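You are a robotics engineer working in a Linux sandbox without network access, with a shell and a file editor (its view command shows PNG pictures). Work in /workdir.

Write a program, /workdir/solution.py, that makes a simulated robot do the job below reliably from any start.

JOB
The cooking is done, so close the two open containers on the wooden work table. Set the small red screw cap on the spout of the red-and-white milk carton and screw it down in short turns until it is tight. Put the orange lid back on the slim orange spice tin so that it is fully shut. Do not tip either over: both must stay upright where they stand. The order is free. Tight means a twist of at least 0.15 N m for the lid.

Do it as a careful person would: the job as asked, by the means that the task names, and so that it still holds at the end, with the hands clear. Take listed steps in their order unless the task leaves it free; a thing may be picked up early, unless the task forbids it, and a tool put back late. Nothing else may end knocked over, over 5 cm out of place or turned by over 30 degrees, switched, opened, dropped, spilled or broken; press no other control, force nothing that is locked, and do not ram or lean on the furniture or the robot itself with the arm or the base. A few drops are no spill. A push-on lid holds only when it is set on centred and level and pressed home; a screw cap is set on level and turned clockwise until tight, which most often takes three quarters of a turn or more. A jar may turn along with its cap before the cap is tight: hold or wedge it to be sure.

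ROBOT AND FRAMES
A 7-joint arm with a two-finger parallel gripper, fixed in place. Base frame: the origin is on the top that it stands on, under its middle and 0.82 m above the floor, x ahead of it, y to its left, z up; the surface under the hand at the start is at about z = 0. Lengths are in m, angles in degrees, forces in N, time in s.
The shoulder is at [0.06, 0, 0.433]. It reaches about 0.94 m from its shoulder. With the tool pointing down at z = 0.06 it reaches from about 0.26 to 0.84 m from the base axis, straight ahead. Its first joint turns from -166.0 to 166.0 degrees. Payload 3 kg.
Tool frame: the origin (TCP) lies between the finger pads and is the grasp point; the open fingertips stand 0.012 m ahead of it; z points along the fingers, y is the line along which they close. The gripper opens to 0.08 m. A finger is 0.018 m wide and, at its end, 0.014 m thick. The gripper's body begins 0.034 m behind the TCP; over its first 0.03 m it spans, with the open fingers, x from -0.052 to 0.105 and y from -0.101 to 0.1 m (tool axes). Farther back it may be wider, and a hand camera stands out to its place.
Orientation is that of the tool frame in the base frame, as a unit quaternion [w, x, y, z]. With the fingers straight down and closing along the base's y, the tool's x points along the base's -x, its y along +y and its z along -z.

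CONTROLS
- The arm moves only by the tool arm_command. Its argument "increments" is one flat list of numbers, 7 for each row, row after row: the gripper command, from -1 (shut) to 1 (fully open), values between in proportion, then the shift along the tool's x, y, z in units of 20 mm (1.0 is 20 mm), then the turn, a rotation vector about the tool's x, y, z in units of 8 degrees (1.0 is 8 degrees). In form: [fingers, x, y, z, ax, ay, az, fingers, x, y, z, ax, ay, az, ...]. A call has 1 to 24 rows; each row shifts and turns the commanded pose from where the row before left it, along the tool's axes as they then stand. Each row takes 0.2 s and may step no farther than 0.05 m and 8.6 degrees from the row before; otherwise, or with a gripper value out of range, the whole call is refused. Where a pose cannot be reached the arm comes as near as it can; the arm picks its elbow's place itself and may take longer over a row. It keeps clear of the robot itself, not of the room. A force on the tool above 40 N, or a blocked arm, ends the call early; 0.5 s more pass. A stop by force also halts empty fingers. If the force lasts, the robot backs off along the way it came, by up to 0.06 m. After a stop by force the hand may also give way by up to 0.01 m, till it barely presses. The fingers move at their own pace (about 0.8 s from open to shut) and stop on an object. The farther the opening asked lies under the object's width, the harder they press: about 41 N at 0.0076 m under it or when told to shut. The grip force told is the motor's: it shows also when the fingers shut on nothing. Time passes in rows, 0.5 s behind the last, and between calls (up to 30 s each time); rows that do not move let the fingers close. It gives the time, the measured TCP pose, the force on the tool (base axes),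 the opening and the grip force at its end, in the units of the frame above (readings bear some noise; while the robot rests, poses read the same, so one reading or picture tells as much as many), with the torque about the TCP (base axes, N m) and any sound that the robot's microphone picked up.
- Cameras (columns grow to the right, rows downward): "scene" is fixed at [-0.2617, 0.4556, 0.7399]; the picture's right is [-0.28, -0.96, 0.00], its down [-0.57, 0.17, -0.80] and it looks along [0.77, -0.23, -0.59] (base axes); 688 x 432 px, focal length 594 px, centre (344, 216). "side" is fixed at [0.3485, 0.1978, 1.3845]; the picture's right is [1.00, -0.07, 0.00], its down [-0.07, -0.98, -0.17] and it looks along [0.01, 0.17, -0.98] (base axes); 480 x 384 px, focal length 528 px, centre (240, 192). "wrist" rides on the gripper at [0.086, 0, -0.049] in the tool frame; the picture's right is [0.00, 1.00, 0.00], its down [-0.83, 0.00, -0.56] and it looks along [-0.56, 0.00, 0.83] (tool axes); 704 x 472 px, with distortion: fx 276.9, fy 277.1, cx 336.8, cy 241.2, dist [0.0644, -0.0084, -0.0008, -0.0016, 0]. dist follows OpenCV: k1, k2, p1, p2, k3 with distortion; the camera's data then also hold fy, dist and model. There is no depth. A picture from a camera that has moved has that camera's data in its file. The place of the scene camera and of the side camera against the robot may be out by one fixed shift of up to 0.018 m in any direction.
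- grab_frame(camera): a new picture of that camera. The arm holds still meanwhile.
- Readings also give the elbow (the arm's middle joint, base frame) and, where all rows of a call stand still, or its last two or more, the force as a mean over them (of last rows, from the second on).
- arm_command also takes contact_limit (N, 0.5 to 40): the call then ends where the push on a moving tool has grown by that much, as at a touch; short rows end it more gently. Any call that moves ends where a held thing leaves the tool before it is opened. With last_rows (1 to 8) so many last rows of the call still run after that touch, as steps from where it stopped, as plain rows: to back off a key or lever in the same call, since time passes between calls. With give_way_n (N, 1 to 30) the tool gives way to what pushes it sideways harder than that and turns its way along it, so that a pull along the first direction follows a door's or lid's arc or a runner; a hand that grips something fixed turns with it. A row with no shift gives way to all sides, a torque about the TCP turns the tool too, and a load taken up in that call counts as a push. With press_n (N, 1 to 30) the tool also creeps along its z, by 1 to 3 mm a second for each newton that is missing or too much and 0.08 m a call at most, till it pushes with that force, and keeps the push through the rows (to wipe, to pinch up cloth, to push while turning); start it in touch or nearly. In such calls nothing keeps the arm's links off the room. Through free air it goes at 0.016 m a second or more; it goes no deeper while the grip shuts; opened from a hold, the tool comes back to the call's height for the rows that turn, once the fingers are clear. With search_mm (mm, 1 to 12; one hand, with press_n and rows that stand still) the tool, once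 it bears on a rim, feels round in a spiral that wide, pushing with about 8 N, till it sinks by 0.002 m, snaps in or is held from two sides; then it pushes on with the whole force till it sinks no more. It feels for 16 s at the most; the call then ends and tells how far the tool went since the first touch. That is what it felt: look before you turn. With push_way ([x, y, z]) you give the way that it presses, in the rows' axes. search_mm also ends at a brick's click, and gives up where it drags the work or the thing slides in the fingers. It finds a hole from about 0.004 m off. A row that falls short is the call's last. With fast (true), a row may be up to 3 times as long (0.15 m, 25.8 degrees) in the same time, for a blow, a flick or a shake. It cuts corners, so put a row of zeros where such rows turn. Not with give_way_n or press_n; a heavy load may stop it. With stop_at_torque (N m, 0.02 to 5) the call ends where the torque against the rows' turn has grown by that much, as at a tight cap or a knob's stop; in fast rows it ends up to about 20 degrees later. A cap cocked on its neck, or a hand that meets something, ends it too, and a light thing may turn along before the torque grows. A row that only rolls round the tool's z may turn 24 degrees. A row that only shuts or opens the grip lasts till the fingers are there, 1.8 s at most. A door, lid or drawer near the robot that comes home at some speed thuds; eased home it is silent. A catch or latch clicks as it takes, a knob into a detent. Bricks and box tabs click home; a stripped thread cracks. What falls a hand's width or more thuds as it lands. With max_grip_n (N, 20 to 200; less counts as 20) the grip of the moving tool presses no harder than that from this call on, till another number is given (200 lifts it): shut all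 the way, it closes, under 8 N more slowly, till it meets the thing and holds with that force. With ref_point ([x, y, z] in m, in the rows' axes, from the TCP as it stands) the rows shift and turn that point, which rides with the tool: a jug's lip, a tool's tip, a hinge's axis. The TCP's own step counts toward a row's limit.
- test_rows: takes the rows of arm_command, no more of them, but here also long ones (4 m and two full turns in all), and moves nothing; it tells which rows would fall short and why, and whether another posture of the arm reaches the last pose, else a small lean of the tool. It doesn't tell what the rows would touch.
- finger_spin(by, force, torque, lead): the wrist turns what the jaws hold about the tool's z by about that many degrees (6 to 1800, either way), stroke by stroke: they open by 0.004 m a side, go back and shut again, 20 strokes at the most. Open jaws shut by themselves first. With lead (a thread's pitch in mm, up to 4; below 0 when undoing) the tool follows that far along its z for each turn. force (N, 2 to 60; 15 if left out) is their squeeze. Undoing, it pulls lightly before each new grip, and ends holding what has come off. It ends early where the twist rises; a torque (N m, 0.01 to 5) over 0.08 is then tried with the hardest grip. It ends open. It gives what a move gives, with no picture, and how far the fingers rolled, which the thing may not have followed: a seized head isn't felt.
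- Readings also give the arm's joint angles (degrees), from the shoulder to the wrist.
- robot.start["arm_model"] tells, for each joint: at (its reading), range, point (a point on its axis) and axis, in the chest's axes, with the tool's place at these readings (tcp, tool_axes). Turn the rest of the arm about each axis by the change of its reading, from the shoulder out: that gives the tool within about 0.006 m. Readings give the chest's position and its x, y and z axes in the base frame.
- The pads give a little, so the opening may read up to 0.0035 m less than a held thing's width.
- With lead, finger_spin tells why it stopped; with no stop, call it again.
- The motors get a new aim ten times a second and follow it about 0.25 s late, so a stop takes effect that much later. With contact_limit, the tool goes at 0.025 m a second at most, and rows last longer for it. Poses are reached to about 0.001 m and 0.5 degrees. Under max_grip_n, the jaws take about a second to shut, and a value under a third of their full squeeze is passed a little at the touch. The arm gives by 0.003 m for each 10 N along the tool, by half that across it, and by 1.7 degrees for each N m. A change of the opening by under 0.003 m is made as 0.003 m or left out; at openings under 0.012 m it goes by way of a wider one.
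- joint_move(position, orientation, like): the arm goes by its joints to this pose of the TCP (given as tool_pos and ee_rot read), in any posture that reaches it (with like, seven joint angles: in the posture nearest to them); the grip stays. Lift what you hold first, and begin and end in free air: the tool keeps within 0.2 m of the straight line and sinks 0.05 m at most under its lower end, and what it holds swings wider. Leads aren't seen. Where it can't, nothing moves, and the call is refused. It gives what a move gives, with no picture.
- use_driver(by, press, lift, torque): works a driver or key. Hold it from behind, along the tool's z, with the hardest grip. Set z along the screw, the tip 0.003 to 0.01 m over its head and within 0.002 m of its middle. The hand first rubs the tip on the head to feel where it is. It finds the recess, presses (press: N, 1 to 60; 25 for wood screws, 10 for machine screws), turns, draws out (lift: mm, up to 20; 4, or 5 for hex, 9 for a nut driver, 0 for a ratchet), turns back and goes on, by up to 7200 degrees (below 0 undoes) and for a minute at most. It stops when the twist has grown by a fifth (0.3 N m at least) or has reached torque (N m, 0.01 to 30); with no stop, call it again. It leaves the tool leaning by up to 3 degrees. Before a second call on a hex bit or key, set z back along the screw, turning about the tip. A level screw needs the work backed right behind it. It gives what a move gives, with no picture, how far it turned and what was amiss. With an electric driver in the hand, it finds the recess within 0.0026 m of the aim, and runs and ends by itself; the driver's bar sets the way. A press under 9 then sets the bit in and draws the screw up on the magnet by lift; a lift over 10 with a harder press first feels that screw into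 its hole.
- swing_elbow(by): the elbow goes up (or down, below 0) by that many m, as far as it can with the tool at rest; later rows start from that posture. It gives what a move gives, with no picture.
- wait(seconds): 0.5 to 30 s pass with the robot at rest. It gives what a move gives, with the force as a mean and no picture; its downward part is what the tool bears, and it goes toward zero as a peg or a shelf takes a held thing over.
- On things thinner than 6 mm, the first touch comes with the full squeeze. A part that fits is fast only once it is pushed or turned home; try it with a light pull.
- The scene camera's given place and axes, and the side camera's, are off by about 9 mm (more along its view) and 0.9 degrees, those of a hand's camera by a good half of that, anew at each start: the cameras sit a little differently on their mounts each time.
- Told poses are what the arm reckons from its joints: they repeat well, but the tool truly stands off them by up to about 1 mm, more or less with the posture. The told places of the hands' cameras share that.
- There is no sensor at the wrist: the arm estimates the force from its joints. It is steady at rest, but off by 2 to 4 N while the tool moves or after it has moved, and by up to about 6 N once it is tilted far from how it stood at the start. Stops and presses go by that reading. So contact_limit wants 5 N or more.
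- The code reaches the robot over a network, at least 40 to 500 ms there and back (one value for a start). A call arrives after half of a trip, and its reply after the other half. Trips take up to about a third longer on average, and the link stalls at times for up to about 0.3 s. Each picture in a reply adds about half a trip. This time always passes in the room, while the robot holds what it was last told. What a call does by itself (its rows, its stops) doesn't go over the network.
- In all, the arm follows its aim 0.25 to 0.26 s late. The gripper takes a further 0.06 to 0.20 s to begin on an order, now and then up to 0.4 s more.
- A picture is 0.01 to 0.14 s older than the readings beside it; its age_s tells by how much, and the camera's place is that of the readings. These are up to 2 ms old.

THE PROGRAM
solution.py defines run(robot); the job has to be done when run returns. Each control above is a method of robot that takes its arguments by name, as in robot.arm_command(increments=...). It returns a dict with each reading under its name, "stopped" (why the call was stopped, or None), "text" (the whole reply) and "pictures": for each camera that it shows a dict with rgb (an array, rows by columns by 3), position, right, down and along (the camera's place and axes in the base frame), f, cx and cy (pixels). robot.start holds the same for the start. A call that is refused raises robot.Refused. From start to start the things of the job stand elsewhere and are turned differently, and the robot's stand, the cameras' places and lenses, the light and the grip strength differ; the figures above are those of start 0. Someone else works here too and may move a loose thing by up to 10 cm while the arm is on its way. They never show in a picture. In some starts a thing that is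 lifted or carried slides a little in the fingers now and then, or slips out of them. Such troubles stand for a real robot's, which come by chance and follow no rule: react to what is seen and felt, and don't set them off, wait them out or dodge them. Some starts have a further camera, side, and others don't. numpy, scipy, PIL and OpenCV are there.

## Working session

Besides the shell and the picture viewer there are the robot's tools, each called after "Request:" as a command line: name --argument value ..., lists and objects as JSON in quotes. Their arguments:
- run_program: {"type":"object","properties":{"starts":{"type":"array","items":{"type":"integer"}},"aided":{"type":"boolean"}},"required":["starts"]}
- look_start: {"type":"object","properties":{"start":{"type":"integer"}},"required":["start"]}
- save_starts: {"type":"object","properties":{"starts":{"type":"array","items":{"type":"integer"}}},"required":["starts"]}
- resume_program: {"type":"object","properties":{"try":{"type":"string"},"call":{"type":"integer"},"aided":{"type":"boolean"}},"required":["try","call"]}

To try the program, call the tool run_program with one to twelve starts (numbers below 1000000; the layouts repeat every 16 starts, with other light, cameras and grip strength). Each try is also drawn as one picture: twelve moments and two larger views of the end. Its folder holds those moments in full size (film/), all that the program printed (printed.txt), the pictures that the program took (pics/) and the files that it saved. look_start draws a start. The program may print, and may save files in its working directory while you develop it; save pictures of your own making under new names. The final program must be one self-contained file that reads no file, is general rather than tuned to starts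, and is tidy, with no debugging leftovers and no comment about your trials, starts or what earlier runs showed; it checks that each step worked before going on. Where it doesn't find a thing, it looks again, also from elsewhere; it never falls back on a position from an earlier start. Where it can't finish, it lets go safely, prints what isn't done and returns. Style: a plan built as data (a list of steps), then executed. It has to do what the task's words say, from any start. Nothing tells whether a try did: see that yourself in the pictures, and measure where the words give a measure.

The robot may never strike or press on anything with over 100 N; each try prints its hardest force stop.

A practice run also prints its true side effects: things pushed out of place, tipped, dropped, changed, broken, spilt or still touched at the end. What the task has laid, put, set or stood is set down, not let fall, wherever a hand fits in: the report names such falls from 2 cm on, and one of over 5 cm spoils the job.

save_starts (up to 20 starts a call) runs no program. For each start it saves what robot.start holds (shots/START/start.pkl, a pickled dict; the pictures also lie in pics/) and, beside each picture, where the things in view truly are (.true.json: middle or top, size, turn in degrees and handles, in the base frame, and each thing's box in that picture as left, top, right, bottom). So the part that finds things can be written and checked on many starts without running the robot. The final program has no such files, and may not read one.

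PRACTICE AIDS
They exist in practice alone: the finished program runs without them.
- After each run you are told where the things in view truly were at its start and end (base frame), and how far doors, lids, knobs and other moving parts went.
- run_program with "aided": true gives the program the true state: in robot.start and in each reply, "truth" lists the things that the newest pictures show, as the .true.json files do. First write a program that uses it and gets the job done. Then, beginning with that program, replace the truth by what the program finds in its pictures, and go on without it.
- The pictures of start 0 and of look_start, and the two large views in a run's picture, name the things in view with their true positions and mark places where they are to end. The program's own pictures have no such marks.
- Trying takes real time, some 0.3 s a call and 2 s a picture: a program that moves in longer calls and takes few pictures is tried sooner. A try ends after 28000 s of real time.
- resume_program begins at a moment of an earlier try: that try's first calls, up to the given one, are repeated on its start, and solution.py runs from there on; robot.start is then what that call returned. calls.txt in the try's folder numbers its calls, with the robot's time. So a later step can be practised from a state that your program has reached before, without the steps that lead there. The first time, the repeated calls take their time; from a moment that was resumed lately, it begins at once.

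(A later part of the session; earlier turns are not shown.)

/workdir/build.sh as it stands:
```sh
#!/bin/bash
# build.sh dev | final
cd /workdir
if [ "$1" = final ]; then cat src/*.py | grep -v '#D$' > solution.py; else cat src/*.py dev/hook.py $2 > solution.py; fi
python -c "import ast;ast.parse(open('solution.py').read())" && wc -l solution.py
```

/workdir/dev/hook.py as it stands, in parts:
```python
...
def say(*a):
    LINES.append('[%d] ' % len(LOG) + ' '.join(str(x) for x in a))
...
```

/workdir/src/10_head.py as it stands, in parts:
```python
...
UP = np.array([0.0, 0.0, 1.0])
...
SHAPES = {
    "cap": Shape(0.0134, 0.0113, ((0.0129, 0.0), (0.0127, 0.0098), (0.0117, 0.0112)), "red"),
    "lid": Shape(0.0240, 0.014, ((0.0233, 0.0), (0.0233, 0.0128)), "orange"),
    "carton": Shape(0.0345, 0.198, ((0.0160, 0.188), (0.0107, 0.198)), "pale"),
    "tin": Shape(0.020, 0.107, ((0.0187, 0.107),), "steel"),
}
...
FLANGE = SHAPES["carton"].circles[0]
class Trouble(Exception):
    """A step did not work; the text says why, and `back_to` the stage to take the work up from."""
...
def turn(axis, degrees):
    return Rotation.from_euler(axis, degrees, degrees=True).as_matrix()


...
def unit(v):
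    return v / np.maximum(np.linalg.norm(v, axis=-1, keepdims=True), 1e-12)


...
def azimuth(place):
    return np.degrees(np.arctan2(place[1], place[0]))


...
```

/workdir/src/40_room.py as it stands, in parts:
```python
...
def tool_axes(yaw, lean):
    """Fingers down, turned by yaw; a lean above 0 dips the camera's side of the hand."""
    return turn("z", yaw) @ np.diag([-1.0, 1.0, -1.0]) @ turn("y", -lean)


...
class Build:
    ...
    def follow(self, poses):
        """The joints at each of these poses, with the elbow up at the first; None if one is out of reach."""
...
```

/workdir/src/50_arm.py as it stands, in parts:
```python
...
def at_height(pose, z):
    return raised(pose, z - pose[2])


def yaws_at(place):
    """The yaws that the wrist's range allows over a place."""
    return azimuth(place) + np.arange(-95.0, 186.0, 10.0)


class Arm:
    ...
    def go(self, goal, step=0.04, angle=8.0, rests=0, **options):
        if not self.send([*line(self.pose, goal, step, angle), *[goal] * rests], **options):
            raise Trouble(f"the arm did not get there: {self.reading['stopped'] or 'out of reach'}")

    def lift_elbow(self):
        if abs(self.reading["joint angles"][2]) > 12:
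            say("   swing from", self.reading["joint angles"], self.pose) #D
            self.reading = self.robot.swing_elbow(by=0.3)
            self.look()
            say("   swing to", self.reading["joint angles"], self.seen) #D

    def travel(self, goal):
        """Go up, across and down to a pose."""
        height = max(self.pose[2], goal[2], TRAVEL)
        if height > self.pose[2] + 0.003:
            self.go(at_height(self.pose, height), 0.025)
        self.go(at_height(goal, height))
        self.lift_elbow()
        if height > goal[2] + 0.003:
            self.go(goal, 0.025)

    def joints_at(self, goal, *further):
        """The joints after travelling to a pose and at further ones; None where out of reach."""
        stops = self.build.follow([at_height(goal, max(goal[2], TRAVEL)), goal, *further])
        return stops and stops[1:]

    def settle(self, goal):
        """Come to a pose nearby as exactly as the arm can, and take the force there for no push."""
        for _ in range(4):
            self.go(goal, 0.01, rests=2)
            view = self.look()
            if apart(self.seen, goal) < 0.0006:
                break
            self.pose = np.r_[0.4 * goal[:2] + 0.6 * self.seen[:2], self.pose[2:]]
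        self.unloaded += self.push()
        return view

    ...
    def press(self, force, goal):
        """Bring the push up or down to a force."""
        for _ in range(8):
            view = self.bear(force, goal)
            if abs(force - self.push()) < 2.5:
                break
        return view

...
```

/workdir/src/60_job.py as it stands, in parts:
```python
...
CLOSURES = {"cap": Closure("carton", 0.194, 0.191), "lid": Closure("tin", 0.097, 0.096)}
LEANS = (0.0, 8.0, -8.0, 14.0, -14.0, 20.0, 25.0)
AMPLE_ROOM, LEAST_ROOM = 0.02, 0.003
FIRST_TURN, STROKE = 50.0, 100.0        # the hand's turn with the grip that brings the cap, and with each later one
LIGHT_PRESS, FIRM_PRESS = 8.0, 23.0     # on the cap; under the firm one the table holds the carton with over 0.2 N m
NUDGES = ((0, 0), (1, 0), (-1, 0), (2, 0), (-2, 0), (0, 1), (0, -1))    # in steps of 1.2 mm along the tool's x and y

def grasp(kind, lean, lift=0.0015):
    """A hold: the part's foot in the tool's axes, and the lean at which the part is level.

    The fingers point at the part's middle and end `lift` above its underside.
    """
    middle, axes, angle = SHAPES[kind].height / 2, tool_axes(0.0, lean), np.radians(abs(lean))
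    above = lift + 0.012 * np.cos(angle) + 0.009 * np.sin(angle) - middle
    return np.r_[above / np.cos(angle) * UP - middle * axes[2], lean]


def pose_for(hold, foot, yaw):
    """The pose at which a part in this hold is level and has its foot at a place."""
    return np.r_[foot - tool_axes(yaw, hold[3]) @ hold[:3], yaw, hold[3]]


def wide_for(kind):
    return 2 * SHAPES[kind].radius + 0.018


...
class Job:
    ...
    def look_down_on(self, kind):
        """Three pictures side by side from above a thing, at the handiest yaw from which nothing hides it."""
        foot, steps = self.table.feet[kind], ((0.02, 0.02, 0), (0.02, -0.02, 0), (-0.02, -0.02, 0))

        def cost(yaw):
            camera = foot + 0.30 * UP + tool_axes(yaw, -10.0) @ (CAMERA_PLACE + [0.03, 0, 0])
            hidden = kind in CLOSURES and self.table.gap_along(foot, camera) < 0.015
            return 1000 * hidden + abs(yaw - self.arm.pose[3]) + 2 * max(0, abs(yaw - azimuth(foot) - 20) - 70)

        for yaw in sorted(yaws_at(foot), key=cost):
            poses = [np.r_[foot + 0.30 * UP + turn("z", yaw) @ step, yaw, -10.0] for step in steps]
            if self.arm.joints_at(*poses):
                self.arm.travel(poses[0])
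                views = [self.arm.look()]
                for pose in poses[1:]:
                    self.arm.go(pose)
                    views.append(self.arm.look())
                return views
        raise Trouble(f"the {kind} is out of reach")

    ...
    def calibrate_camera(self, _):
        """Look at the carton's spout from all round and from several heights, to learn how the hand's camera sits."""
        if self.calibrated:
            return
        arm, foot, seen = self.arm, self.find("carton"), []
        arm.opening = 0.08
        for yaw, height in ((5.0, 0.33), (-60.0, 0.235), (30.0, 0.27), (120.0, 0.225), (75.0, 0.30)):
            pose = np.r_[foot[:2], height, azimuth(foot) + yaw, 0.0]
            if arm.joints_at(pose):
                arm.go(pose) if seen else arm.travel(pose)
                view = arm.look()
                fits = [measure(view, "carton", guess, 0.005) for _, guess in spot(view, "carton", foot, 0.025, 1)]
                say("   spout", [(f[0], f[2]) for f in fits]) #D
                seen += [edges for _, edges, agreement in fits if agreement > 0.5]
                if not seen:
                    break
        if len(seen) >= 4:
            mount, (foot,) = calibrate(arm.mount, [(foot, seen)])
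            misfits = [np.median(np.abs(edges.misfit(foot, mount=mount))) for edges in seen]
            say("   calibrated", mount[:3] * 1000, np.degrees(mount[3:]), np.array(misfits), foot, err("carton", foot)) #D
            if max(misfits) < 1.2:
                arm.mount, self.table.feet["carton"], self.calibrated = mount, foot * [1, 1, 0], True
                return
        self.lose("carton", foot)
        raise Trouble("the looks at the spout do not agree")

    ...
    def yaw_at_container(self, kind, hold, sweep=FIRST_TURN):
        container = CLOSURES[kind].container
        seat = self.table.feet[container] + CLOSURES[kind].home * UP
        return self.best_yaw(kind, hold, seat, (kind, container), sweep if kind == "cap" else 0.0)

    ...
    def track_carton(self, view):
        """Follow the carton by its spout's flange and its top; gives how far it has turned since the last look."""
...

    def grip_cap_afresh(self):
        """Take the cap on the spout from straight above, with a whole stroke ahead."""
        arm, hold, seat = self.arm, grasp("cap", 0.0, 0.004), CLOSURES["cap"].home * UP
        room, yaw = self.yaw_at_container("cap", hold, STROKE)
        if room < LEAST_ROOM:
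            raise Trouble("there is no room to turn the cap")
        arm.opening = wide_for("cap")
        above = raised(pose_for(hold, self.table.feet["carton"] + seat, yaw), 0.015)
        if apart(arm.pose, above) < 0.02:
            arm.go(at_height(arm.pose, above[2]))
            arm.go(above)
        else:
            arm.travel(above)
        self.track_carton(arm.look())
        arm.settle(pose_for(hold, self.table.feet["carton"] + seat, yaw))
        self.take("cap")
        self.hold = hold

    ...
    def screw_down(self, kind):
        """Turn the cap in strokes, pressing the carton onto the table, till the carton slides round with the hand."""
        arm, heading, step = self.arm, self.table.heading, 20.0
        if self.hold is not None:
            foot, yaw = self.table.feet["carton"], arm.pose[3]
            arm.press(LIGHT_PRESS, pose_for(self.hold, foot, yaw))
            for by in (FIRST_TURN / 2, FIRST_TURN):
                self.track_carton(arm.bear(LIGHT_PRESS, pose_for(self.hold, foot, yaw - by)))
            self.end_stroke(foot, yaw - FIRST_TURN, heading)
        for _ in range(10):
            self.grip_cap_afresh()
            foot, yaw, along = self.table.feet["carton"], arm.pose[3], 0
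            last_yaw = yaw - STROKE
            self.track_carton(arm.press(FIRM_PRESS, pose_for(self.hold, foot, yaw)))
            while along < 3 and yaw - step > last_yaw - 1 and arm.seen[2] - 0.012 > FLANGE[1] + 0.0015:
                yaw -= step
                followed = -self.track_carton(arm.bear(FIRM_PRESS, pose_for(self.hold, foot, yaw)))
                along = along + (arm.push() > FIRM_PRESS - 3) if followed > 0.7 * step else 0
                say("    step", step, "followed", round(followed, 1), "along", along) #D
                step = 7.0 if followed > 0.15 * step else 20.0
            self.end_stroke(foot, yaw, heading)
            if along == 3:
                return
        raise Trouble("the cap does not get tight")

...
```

Request:
run_program --starts '[6]' --aided true

```text
start 6: the program ran to its end; ended at 53 s after 109 calls; force stops 0; side effects: none; picture: runs/015_start6/film.png
truly, at the start (base frame, m): milk carton middle [0.316, -0.052, 0.099], turned -6.0 degrees; cinnamon tin middle [0.787, 0.086, 0.054], turned 102.0 degrees
truly, at the end (base frame, m): milk carton middle [0.316, -0.052, 0.099], turned -6.0 degrees; cinnamon tin middle [0.787, 0.086, 0.054], turned 102.0 degrees; lid middle [0.4, -0.08, 0.006], turned 90.0 degrees; glazed bowl middle [0.4, -0.215, 0.025], turned -87.0 degrees; green-banded coffee cup middle [0.525, -0.236, 0.029], turned 120.0 degrees; unshelled almond middle [0.267, -0.201, 0.015], turned -176.0 degrees; cinnamon tin lid middle [0.61, 0.02, 0.007], turned 90.0 degrees; unshelled almond middle [0.268, -0.233, 0.015], turned 178.0 degrees; unshelled almond middle [0.218, -0.201, 0.015], turned -176.0 degrees; unshelled almond middle [0.269, -0.271, 0.015],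 turned -180.0 degrees; unshelled almond middle [0.22, -0.236, 0.015], turned 170.0 degrees; almond basket middle [0.22, -0.235, 0.015], turned -180.0 degrees; chocolate box middle [0.71, -0.215, 0.05], turned -172.0 degrees; unshelled almond middle [0.174, -0.2, 0.015], turned -171.0 degrees; unshelled almond middle [0.218, -0.27, 0.015], turned -176.0 degrees; unshelled almond middle [0.173, -0.236, 0.015], turned 172.0 degrees
'centre': [0.71, -0.215, 0.05], 'size': [0.07, 0.03, 0.1], 'yaw': -172.0, 'tilt': 0, 'foot_top_z': [0.0, 0.1]}, {'name': 'unshelled almond', 'centre': [0.174, -0.2, 0.015], 'size': [0.034, 0.024, 0.016], 'yaw': -171.0, 'tilt': 0, 'foot_top_z': [0.007, 0.023]}, {'name': 'unshelled almond', 'centre': [0.218, -0.27, 0.015], 'size': [0.036, 0.024, 0.016], 'yaw': -176.0, 'tilt': 0, 'foot_top_z': [0.007, 0.023]}, {'name': 'unshelled almond', 'centre': [0.173, -0.236, 0.015], 'size': [0.035, 0.024, 0.016], 'yaw': 172.0, 'tilt': 0, 'foot_top_z': [0.007, 0.023]}]}
GO [  0.4336  -0.0759   0.3    168.518   20.    ] ok True t 35.4 q [20.9, -6.8, -32.4, 143.8, -3.8, 62.0, -176.7] elbow [0.1059, -0.0302, 0.7549] F [2.1, -0.4, -1.9]
GO [  0.316  -0.052   0.27  168.518  20.   ] ok True t 36.8 q [15.3, -25.0, -30.0, 165.8, -13.8, 57.5, -168.9] elbow [0.005, -0.0581, 0.7501] F [1.4, 0.3, -1.0]
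GO [  0.316  -0.052   0.22  168.518  20.   ] ok True t 37.8 q [18.2, -13.9, -33.0, 167.0, -10.9, 45.8, -172.1] elbow [0.0658, -0.0449, 0.7559] F [1.9, 1.0, -0.6]
GO [  0.316  -0.052   0.22  193.518  20.   ] ok True t 39.3 q [19.8, -14.3, -31.2, 167.6, -21.0, 45.8, -185.5] elbow [0.0651, -0.0439, 0.7569] F [-0.4, 1.7, -0.5]
GO [  0.316  -0.052   0.22  143.518  20.   ] ok True t 41.2 q [15.5, -14.9, -34.1, 168.4, -2.1, 43.3, -157.7] elbow [0.0572, -0.0489, 0.756] F [1.6, 2.0, -1.1]
GO [  0.316  -0.052   0.22  193.518  20.   ] ok True t 43.2 q [19.6, -14.4, -31.0, 167.7, -21.0, 45.8, -185.6] elbow [0.0651, -0.0429, 0.7571] F [1.8, 1.5, -2.3]
GO [  0.316  -0.052   0.22  143.518  20.   ] ok True t 45.1 q [15.3, -14.9, -33.9, 168.4, -2.0, 43.2, -157.6] elbow [0.0579, -0.0482, 0.756] F [1.3, 1.5, -0.8]
GO [  0.316  -0.052   0.22  193.518  20.   ] ok True t 47.1 q [19.4, -14.3, -30.8, 167.7, -20.9, 45.7, -185.5] elbow [0.0648, -0.043, 0.757] F [1.4, -0.3, 0.2]
GO [  0.316  -0.052   0.22  143.518  20.   ] ok True t 49.0 q [15.2, -15.1, -33.6, 168.3, -2.2, 43.5, -157.6] elbow [0.0568, -0.0479, 0.756] F [-0.8, 0.7, -1.3]
GO [  0.316  -0.052   0.22  168.518  20.   ] ok True t 50.4 q [17.6, -14.1, -32.1, 167.2, -11.0, 45.6, -171.8] elbow [0.065, -0.0449, 0.7569] F [1.2, 0.4, -0.3]
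GO [  0.316  -0.052   0.27  168.518  20.   ] ok True t 51.4 q [15.0, -25.1, -29.6, 165.8, -13.8, 57.6, -168.8] elbow [0.0041, -0.057, 0.75] F [1.0, 1.2, -2.3]
GO [  0.4336  -0.0759   0.3    168.518   20.    ] ok True t 52.7 q [20.7, -6.3, -32.3, 143.5, -3.5, 62.3, -176.9] elbow [0.1079, -0.029, 0.755] F [0.9, 0.2, -0.9]
```

```bash
cd /workdir; cut -c1-330 runs/015_start6/printed.txt | grep -v '^chest' 
```

```text
[ 0.316 -0.052  0.099] [0.3509 0.2933 0.3787 0.2526 0.1733] [43.9, -19.5, 1.3, 147.8, 0.5, 51.7, 44.7]
GO [  0.4336  -0.0759   0.3    -11.482    0.    ] ok True t 3.0 q [16.5, -18.1, -30.2, 157.9, -14.4, 39.0, 10.7] elbow [0.0431, -0.048, 0.7561] F [0.3, 1.7, 0.2]
swing [16.5, -18.1, -30.2, 157.9, -14.4, 39.0, 10.7]
swing [16.5, -18.1, -30.2, 157.9, -14.4, 39.0, 10.7]
T 0 0 -60 mine None | every row is in reach
T 0 0 -40 mine None | every row is in reach
T 0 0 -25 mine None | every row is in reach
T 0 0 0 mine None | every row is in reach
T 0 0 25 mine None | every row is in reach
T 0 0 40 mine None | every row is in reach
T 0 0 60 mine None | every row is in reach
T 0 8 -60 mine None | every row is in reach
T 0 8 -40 mine None | every row is in reach
T 0 8 -25 mine None | every row is in reach
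T 0 8 0 mine None | every row is in reach
T 0 8 25 mine None | every row is in reach
T 0 8 40 mine None | every row is in reach
T 0 8 60 mine None | every row is in reach
T 0 14 -60 mine None | every row is in reach
T 0 14 -40 mine None | every row is in reach
T 0 14 -25 mine None | every row is in reach
T 0 14 0 mine [-11. -12.  -0. 172.   0.  34.   0.] | every row is in reach
T 0 14 25 mine None | every row is in reach
T 0 14 40 mine None | every row is in reach
T 0 14 60 mine None | every row is in reach
T 0 20 -60 mine None | every row is in reach
T 0 20 -40 mine [-15. -10.  -1. 170.  19.  38.  19.] | every row is in reach
T 0 20 -25 mine [-14.  -9.  -0. 168.  12.  40.  12.] | every row is in reach
T 0 20 0 mine [-11.  -8.  -0. 168.   0.  41.   0.] | every row is in reach
T 0 20 25 mine [ -9.  -9.   0. 168. -11.  40. -12.] | every row is in reach
T 0 20 40 mine [ -8. -10.   1. 170. -19.  38. -19.] | every row is in reach
T 0 20 60 mine None | every row is in reach
T 0 25 -60 mine [-18.  -9.  -1. 169.  31.  40.  25.] | every row is in reach
T 0 25 -40 mine [-17.  -7.  -0. 167.  20.  44.  17.] | every row is in reach
T 0 25 -25 mine [-16.  -6.   0. 165.  12.  45.  11.] | every row is in reach
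T 0 25 0 mine [-11.  -6.  -0. 164.   0.  47.   0.] | every row is in reach
T 0 25 25 mine [ -7.  -6.  -0. 165. -12.  45. -11.] | every row is in reach
T 0 25 40 mine [ -6.  -7.   0. 167. -20.  44. -17.] | every row is in reach
T 0 25 60 mine [ -5.  -9.   1. 169. -31.  40. -25.] | every row is in reach
{'stopped': None, 'text': 'every row is in reach', 'every row is in reach': '', 'truth': [{'name': 'milk carton', 'centre': [0.316, -0.052, 0.099], 'size': [0.069, 0.069, 0.198], 'yaw': -6.0, 'tilt': 0, 'foot_top_z': [0.0, 0.198]}, {'name': 'cinnamon tin', 'centre': [0.787, 0.086, 0.054], 'size': [0.04, 0.04, 0.107], 'yaw': 102.
GO [  0.4336  -0.0759   0.3    -11.482  -20.    ] ok True t 7.7 q [20.4, -6.2, -32.0, 143.3, -3.4, 62.4, 3.0] elbow [0.1079, -0.0288, 0.7551] F [0.2, -1.4, 0.3]
GO [  0.316  -0.052   0.27  -11.482 -20.   ] ok True t 9.0 q [15.7, -25.2, -30.5, 165.7, -14.2, 57.8, 11.6] elbow [0.004, -0.059, 0.749] F [1.8, 0.0, -1.6]
GO [  0.316  -0.052   0.22  -11.482 -20.   ] ok True t 10.0 q [18.3, -13.8, -33.0, 166.9, -10.9, 45.9, 8.2] elbow [0.066, -0.045, 0.756] F [1.1, 0.5, -0.7]
GO [  0.316  -0.052   0.22   13.518 -20.   ] ok True t 11.5 q [19.5, -14.1, -30.8, 167.5, -20.7, 45.9, -5.3] elbow [0.0659, -0.043, 0.757] F [0.8, -0.1, -2.2]
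GO [  0.316  -0.052   0.22  -36.482 -20.   ] ok True t 13.4 q [14.4, -14.6, -32.7, 168.3, -1.6, 43.3, 22.0] elbow [0.0591, -0.046, 0.756] F [0.9, 1.4, -0.4]
GO [  0.316  -0.052   0.22   13.518 -20.   ] ok True t 15.4 q [19.6, -14.3, -30.9, 167.6, -21.0, 45.9, -5.3] elbow [0.065, -0.043, 0.7568] F [-0.1, 1.7, -1.1]
GO [  0.316  -0.052   0.22  -36.482 -20.   ] ok True t 17.4 q [14.5, -15.0, -32.8, 168.4, -1.8, 43.5, 22.4] elbow [0.057, -0.0471, 0.7561] F [0.9, 1.7, -0.7]
GO [  0.316  -0.052   0.22   13.518 -20.   ] ok True t 19.3 q [20.1, -14.4, -31.5, 167.6, -21.3, 45.9, -5.1] elbow [0.0651, -0.0441, 0.7568] F [0.1, 1.2, -2.2]
GO [  0.316  -0.052   0.22  -36.482 -20.   ] ok True t 21.3 q [14.9, -14.9, -33.4, 168.4, -2.0, 43.3, 22.4] elbow [0.0581, -0.0482, 0.756] F [1.5, 0.6, -0.2]
GO [  0.316  -0.052   0.22  -11.482 -20.   ] ok True t 22.6 q [16.9, -13.8, -31.4, 167.2, -10.8, 45.5, 7.8] elbow [0.0657, -0.043, 0.7571] F [0.4, 0.1, -1.5]
GO [  0.316  -0.052   0.27  -11.482 -20.   ] ok True t 23.6 q [15.7, -25.2, -30.4, 165.8, -14.2, 57.6, 11.5] elbow [0.0039, -0.0592, 0.7491] F [0.4, 0.7, -1.4]
GO [  0.4336  -0.0759   0.3    -11.482  -20.    ] ok True t 24.9 q [20.8, -6.2, -32.3, 143.3, -3.5, 62.3, 3.0] elbow [0.1089, -0.0292, 0.755] F [0.5, 3.1, -2.3]
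GO [  0.4336  -0.0759   0.3    168.518    0.    ] ok True t 30.1 q [43.8, -28.4, -59.6, 156.1, -35.4, 45.0, -154.3] elbow [0.027, -0.13, 0.731] F [0.8, 0.7, -0.2]
swing [16.6, -18.0, -30.1, 157.7, -14.4, 38.9, -169.3]
swing [16.6, -18.1, -30.2, 157.7, -14.5, 38.9, -169.3]
T 180 0 -60 mine None | every row is in reach
T 180 0 -40 mine None | every row is in reach
T 180 0 -25 mine None | every row is in reach
T 180 0 0 mine None | would fall short: row 2, 3 (row 2: the arm would meet the robot's body; short by 0.008 m and 0.0 degrees; another posture of the arm reaches the last pose)
T 180 0 25 mine None | would fall short: row 2, 3 (row 2: the arm would meet the robot's body; short by 0.008 m and 0.0 degrees; another posture of the arm reaches the last pose)
T 180 0 40 mine None | would fall short: row 2, 3 (row 2: the arm would meet the robot's body; short by 0.008 m and 0.0 degrees; another posture of the arm reaches the last pose)
T 180 0 60 mine None | would fall short: row 2, 3 (row 2: the arm would meet the robot's body; short by 0.009 m and 0.0 degrees; another posture of the arm reaches the last pose)
T 180 8 -60 mine None | every row is in reach
T 180 8 -40 mine None | every row is in reach
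T 180 8 -25 mine None | every row is in reach
T 180 8 0 mine None | every row is in reach
T 180 8 25 mine None | every row is in reach
T 180 8 40 mine None | every row is in reach
T 180 8 60 mine None | would fall short: row 3 (row 3: the arm would meet the robot's body; short by 0.022 m and 0.0 degrees; another posture of the arm reaches the last pose)
T 180 14 -60 mine None | every row is in reach
T 180 14 -40 mine None | every row is in reach
T 180 14 -25 mine None | every row is in reach
T 180 14 0 mine [ -11.  -12.   -0.  172.    0.   34. -180.] | every row is in reach
T 180 14 25 mine None | every row is in reach
T 180 14 40 mine None | every row is in reach
T 180 14 60 mine None | every row is in reach
T 180 20 -60 mine None | every row is in reach
T 180 20 -40 mine [ -15.  -10.   -1.  170.   19.   38. -161.] | every row is in reach
T 180 20 -25 mine [ -14.   -9.   -0.  168.   12.   40. -168.] | every row is in reach
T 180 20 0 mine [ -11.   -9.   -0.  168.    0.   41. -180.] | every row is in reach
T 180 20 25 mine [  -9.   -9.    0.  168.  -11.   40. -192.] | every row is in reach
T 180 20 40 mine [  -8.  -10.    1.  170.  -19.   38. -199.] | every row is in reach
T 180 20 60 mine None | every row is in reach
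T 180 25 -60 mine [ -18.   -9.   -1.  169.   31.   40. -155.] | every row is in reach
T 180 25 -40 mine [ -17.   -7.   -0.  167.   20.   44. -163.] | every row is in reach
T 180 25 -25 mine [ -15.   -6.    0.  165.   12.   45. -169.] | every row is in reach
T 180 25 0 mine [ -11.   -6.   -0.  164.    0.   47. -180.] | every row is in reach
T 180 25 25 mine [  -7.   -6.   -0.  165.  -12.   45. -191.] | every row is in reach
T 180 25 40 mine [  -6.   -7.    0.  167.  -20.   44. -197.] | every row is in reach
T 180 25 60 mine None | every row is in reach
{'stopped': None, 'text': 'every row is in reach', 'every row is in reach': '', 'truth': [{'name': 'milk carton', 'centre': [0.316, -0.052, 0.099], 'size': [0.069, 0.069, 0.198], 'yaw': -6.0, 'tilt': 0, 'foot_top_z': [0.0, 0.198]}, {'name': 'cinnamon tin', 'centre': [0.787, 0.086, 0.054], 'size': [0.04, 0.04, 0.107], 'yaw': 102.
GO [  0.4336  -0.0759   0.3    168.518   20.    ] ok True t 35.4 q [20.9, -6.8, -32.4, 143.8, -3.8, 62.0, -176.7] elbow [0.1059, -0.0302, 0.7549] F [2.1, -0.4, -1.9]
GO [  0.316  -0.052   0.27  168.518  20.   ] ok True t 36.8 q [15.3, -25.0, -30.0, 165.8, -13.8, 57.5, -168.9] elbow [0.005, -0.0581, 0.7501] F [1.4, 0.3, -1.0]
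GO [  0.316  -0.052   0.22  168.518  20.   ] ok True t 37.8 q [18.2, -13.9, -33.0, 167.0, -10.9, 45.8, -172.1] elbow [0.0658, -0.0449, 0.7559] F [1.9, 1.0, -0.6]
GO [  0.316  -0.052   0.22  193.518  20.   ] ok True t 39.3 q [19.8, -14.3, -31.2, 167.6, -21.0, 45.8, -185.5] elbow [0.0651, -0.0439, 0.7569] F [-0.4, 1.7, -0.5]
GO [  0.316  -0.052   0.22  143.518  20.   ] ok True t 41.2 q [15.5, -14.9, -34.1, 168.4, -2.1, 43.3, -157.7] elbow [0.0572, -0.0489, 0.756] F [1.6, 2.0, -1.1]
GO [  0.316  -0.052   0.22  193.518  20.   ] ok True t 43.2 q [19.6, -14.4, -31.0, 167.7, -21.0, 45.8, -185.6] elbow [0.0651, -0.0429, 0.7571] F [1.8, 1.5, -2.3]
GO [  0.316  -0.052   0.22  143.518  20.   ] ok True t 45.1 q [15.3, -14.9, -33.9, 168.4, -2.0, 43.2, -157.6] elbow [0.0579, -0.0482, 0.756] F [1.3, 1.5, -0.8]
GO [  0.316  -0.052   0.22  193.518  20.   ] ok True t 47.1 q [19.4, -14.3, -30.8, 167.7, -20.9, 45.7, -185.5] elbow [0.0648, -0.043, 0.757] F [1.4, -0.3, 0.2]
GO [  0.316  -0.052   0.22  143.518  20.   ] ok True t 49.0 q [15.2, -15.1, -33.6, 168.3, -2.2, 43.5, -157.6] elbow [0.0568, -0.0479, 0.756] F [-0.8, 0.7, -1.3]
GO [  0.316  -0.052   0.22  168.518  20.   ] ok True t 50.4 q [17.6, -14.1, -32.1, 167.2, -11.0, 45.6, -171.8] elbow [0.065, -0.0449, 0.7569] F [1.2, 0.4, -0.3]
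GO [  0.316  -0.052   0.27  168.518  20.   ] ok True t 51.4 q [15.0, -25.1, -29.6, 165.8, -13.8, 57.6, -168.8] elbow [0.0041, -0.057, 0.75] F [1.0, 1.2, -2.3]
GO [  0.4336  -0.0759   0.3    168.518   20.    ] ok True t 52.7 q [20.7, -6.3, -32.3, 143.5, -3.5, 62.3, -176.9] elbow [0.1079, -0.029, 0.755] F [0.9, 0.2, -0.9]
```

```bash
cd /workdir; python - <<'E'
import re
def sub(f,a,b):
    s=open(f).read(); assert s.count(a)==1,(f,a,s.count(a)); open(f,'w').write(s.replace(a,b))
sub('src/50_arm.py','''def yaws_at(place):
    """The yaws that the wrist's range allows over a place."""
    return azimuth(place) + np.arange(-95.0, 186.0, 10.0)
''','''def toward_middle(pose):
    """The level shift that brings a pose into the middle of the reach, where the hand can turn and lean any way."""
    radius = np.hypot(*pose[:2])
    return np.r_[pose[:2] * (np.clip(radius, 0.46, 0.70) / radius - 1), 0.0, 0.0, 0.0]


def yaws_at(place):
    """The yaws that the wrist's range allows over a place."""
    return azimuth(place) + np.arange(-95.0, 196.0, 10.0)
''')
sub('src/50_arm.py','''        self.go(at_height(goal, height))
        self.lift_elbow()
''','''        way = [self.pose, at_height(goal, height)]
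        if not self.build.follow(way):
            way[1:1] = [pose + toward_middle(pose) for pose in way]
        for pose in way[1:]:
            self.go(pose)
        self.lift_elbow()
''')
sub('src/50_arm.py','''    def settle(self, goal):''','''    def within_reach(self, *poses):
        """Poses to look from, shifted together as far as it takes to reach them; None if that does not help."""
        for by in (0.0, 0.02, 0.04, 0.06, 0.08):
            shifted = [pose + by * unit(toward_middle(poses[0])) for pose in poses]
            if self.joints_at(*shifted):
                return shifted
        return None

    def settle(self, goal):''')
sub('src/60_job.py','''            poses = [np.r_[foot + 0.30 * UP + turn("z", yaw) @ step, yaw, -10.0] for step in steps]
            if self.arm.joints_at(*poses):
''','''            poses = self.arm.within_reach(*[np.r_[foot + 0.30 * UP + turn("z", yaw) @ step, yaw, -10.0] for step in steps])
            if poses:
''')
sub('src/60_job.py','''            pose = np.r_[foot[:2], height, azimuth(foot) + yaw, 0.0]
            if arm.joints_at(pose):
''','''            for pose in arm.within_reach(np.r_[foot[:2], height, azimuth(foot) + yaw, 0.0]) or ():
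''')
sub('src/60_job.py','LEANS = (0.0, 8.0, -8.0, 14.0, -14.0, 20.0, 25.0)','LEANS = (0.0, 8.0, -8.0, 14.0, -14.0, 20.0, -20.0, 25.0)')
sub('src/60_job.py','''FIRST_TURN, STROKE = 50.0, 100.0        # the hand's turn with the grip that brings the cap, and with each later one
''','''FIRST_TURN = 50.0                       # the hand's turn with the grip that brings the cap
STROKES = (100.0, 75.0)                 # and with each later one, as its reach allows
''')
sub('src/60_job.py','''    middle, axes, angle = SHAPES[kind].height / 2, tool_axes(0.0, lean), np.radians(abs(lean))
    above = lift + 0.012 * np.cos(angle) + 0.009 * np.sin(angle) - middle
    return np.r_[above / np.cos(angle) * UP - middle * axes[2], lean]
''','''    middle = SHAPES[kind].height / 2
    above = lift + fingertip_depth(lean) - middle
    return np.r_[above / np.cos(np.radians(lean)) * UP - middle * tool_axes(0.0, lean)[2], lean]
''')
sub('src/60_job.py','''def grasp(kind, lean, lift=0.0015):''','''def fingertip_depth(lean):
    """How far the fingers' lowest edge lies under the grasp point."""
    return 0.012 * np.cos(np.radians(lean)) + 0.009 * np.sin(np.radians(abs(lean)))


def grasp(kind, lean, lift=0.0015):''')
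sub('src/60_job.py','''    def grip_cap_afresh(self):
        """Take the cap on the spout from straight above, with a whole stroke ahead."""
        arm, hold, seat = self.arm, grasp("cap", 0.0, 0.004), CLOSURES["cap"].home * UP
        room, yaw = self.yaw_at_container("cap", hold, STROKE)
        if room < LEAST_ROOM:
            raise Trouble("there is no room to turn the cap")
        arm.opening = wide_for("cap")
''','''    def choose_stroke(self):
        """The most upright hold on the cap on its spout, with the yaws at which a stroke begins and ends."""
        for lean in LEANS:
            hold = grasp("cap", lean, max(0.0015, 0.016 - fingertip_depth(lean)))
            for stroke in STROKES:
                room, yaw = self.yaw_at_container("cap", hold, stroke)
                if room >= LEAST_ROOM:
                    say("   stroke", lean, stroke, yaw, room) #D
                    return hold, yaw, yaw - stroke
        raise Trouble("there is no room to turn the cap")

    def grip_cap_afresh(self, hold, yaw):
        arm, seat = self.arm, CLOSURES["cap"].home * UP
        arm.opening = wide_for("cap")
''')
sub('src/60_job.py','''        for _ in range(10):
            self.grip_cap_afresh()
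            foot, yaw, along = self.table.feet["carton"], arm.pose[3], 0
            last_yaw = yaw - STROKE
            self.track_carton(arm.press(FIRM_PRESS, pose_for(self.hold, foot, yaw)))
            while along < 3 and yaw - step > last_yaw - 1 and arm.seen[2] - 0.012 > FLANGE[1] + 0.0015:
''','''        hold, first_yaw, last_yaw = self.choose_stroke()
        lowest = FLANGE[1] + 0.0015 + fingertip_depth(hold[3])
        for _ in range(12):
            self.grip_cap_afresh(hold, first_yaw)
            foot, yaw, along = self.table.feet["carton"], first_yaw, 0
            self.track_carton(arm.press(FIRM_PRESS, pose_for(self.hold, foot, yaw)))
            while along < 3 and yaw - step > last_yaw - 1 and arm.seen[2] > lowest:
''')
E
./build.sh dev
```

```text
1217 solution.py
```

Request:
run_program --starts '[5,6]' --aided true

```text
start 5: the program ran to its end; ended at 215 s after 245 calls; force stops 0; side effects: none; picture: runs/016_start5/film.png
truly, at the start (base frame, m): milk carton middle [0.197, 0.322, 0.099], turned -152.0 degrees; cinnamon tin middle [0.602, 0.488, 0.054], turned -18.0 degrees; glazed bowl middle [0.47, 0.166, 0.025], turned -42.0 degrees; lid middle [0.375, 0.262, 0.006], turned 135.0 degrees; green-banded coffee cup middle [0.574, 0.239, 0.029], turned 165.0 degrees; unshelled almond middle [0.366, 0.082, 0.015], turned -131.0 degrees; unshelled almond middle [0.389, 0.06, 0.015], turned -137.0 degrees; unshelled almond middle [0.418, 0.034, 0.015], turned -135.0 degrees; coffee mill wheel middle [0.633, -0.082, 0.183], turned to 0.0 degrees (shut 0.0, open 360.0); unshelled almond middle [0.331, 0.048, 0.015], turned -131.0 degrees; unshelled almond middle [0.358, 0.024, 0.015], turned -145.0 degrees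; almond basket middle [0.357, 0.025, 0.015], turned -135.0 degrees; chocolate box middle [0.689, 0.385, 0.05], turned -127.0 degrees; unshelled almond middle [0.38, -0.001, 0.015], turned -131.0 degrees; cinnamon tin lid middle [0.453, 0.481, 0.007], turned 135.0 degrees; unshelled almond middle [0.299, 0.017, 0.015], turned -126.0 degrees
truly, at the end (base frame, m): milk carton middle [0.197, 0.322, 0.099], turned -152.0 degrees; cinnamon tin middle [0.602, 0.488, 0.054], turned -18.0 degrees; chocolate box middle [0.689, 0.385, 0.05], turned -127.0 degrees; noodle box middle [0.781, 0.463, 0.06], turned -141.0 degrees; cinnamon tin lid middle [0.453, 0.481, 0.007], turned 135.0 degrees
truly, parts that move: coffee mill wheel turns from 0 (shut) to 360 (open) degrees: 0 at the start, 0 to 0 on the way, 0 at the end; left table drawer slides from 0 (shut) to 328 (open) mm: 0 at the start, 0 to 0 on the way, 0 at the end
Could not set the cap on the spout: the cap does not go onto the carton
Could not set the cap on the spout: the cap has slipped out
Could not pick up the cap: the cap is nowhere to be seen
Could not pick up the cap: the cap is nowhere to be seen
Could not find the tin: the arm did not get there: out of reach
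Could not find the tin: the arm did not get there: out of reach
Could not find the tin: the arm did not get there: stopped in row 3: the arm was blocked; the commanded pose is now the measured one
Could not find the tin: the arm did not get there: out of reach
Not done: pick up the cap; set the cap on the spout; screw the cap tight; check the cap; find the tin; pick up the lid; set the lid on the tin; press the lid home; check the lid

start 6: the program ran to its end; ended at 289 s after 340 calls; force stops 0; side effects: none; picture: runs/016_start6/film.png
truly, at the start (base frame, m): milk carton middle [0.316, -0.052, 0.099], turned -6.0 degrees; cinnamon tin middle [0.787, 0.086, 0.054], turned 102.0 degrees
truly, at the end (base frame, m): milk carton middle [0.316, -0.052, 0.099], turned -3.0 degrees; cinnamon tin middle [0.787, 0.086, 0.054], turned 102.0 degrees; cinnamon tin lid middle [0.787, 0.086, 0.103], turned 94.0 degrees; noodle box middle [0.83, -0.225, 0.06], turned 174.0 degrees; chocolate box middle [0.71, -0.215, 0.05], turned -172.0 degrees
Could not pick up the cap: the cap is no longer where it was
Could not set the lid on the tin: the tin is no longer where it was
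Both containers are closed.
```

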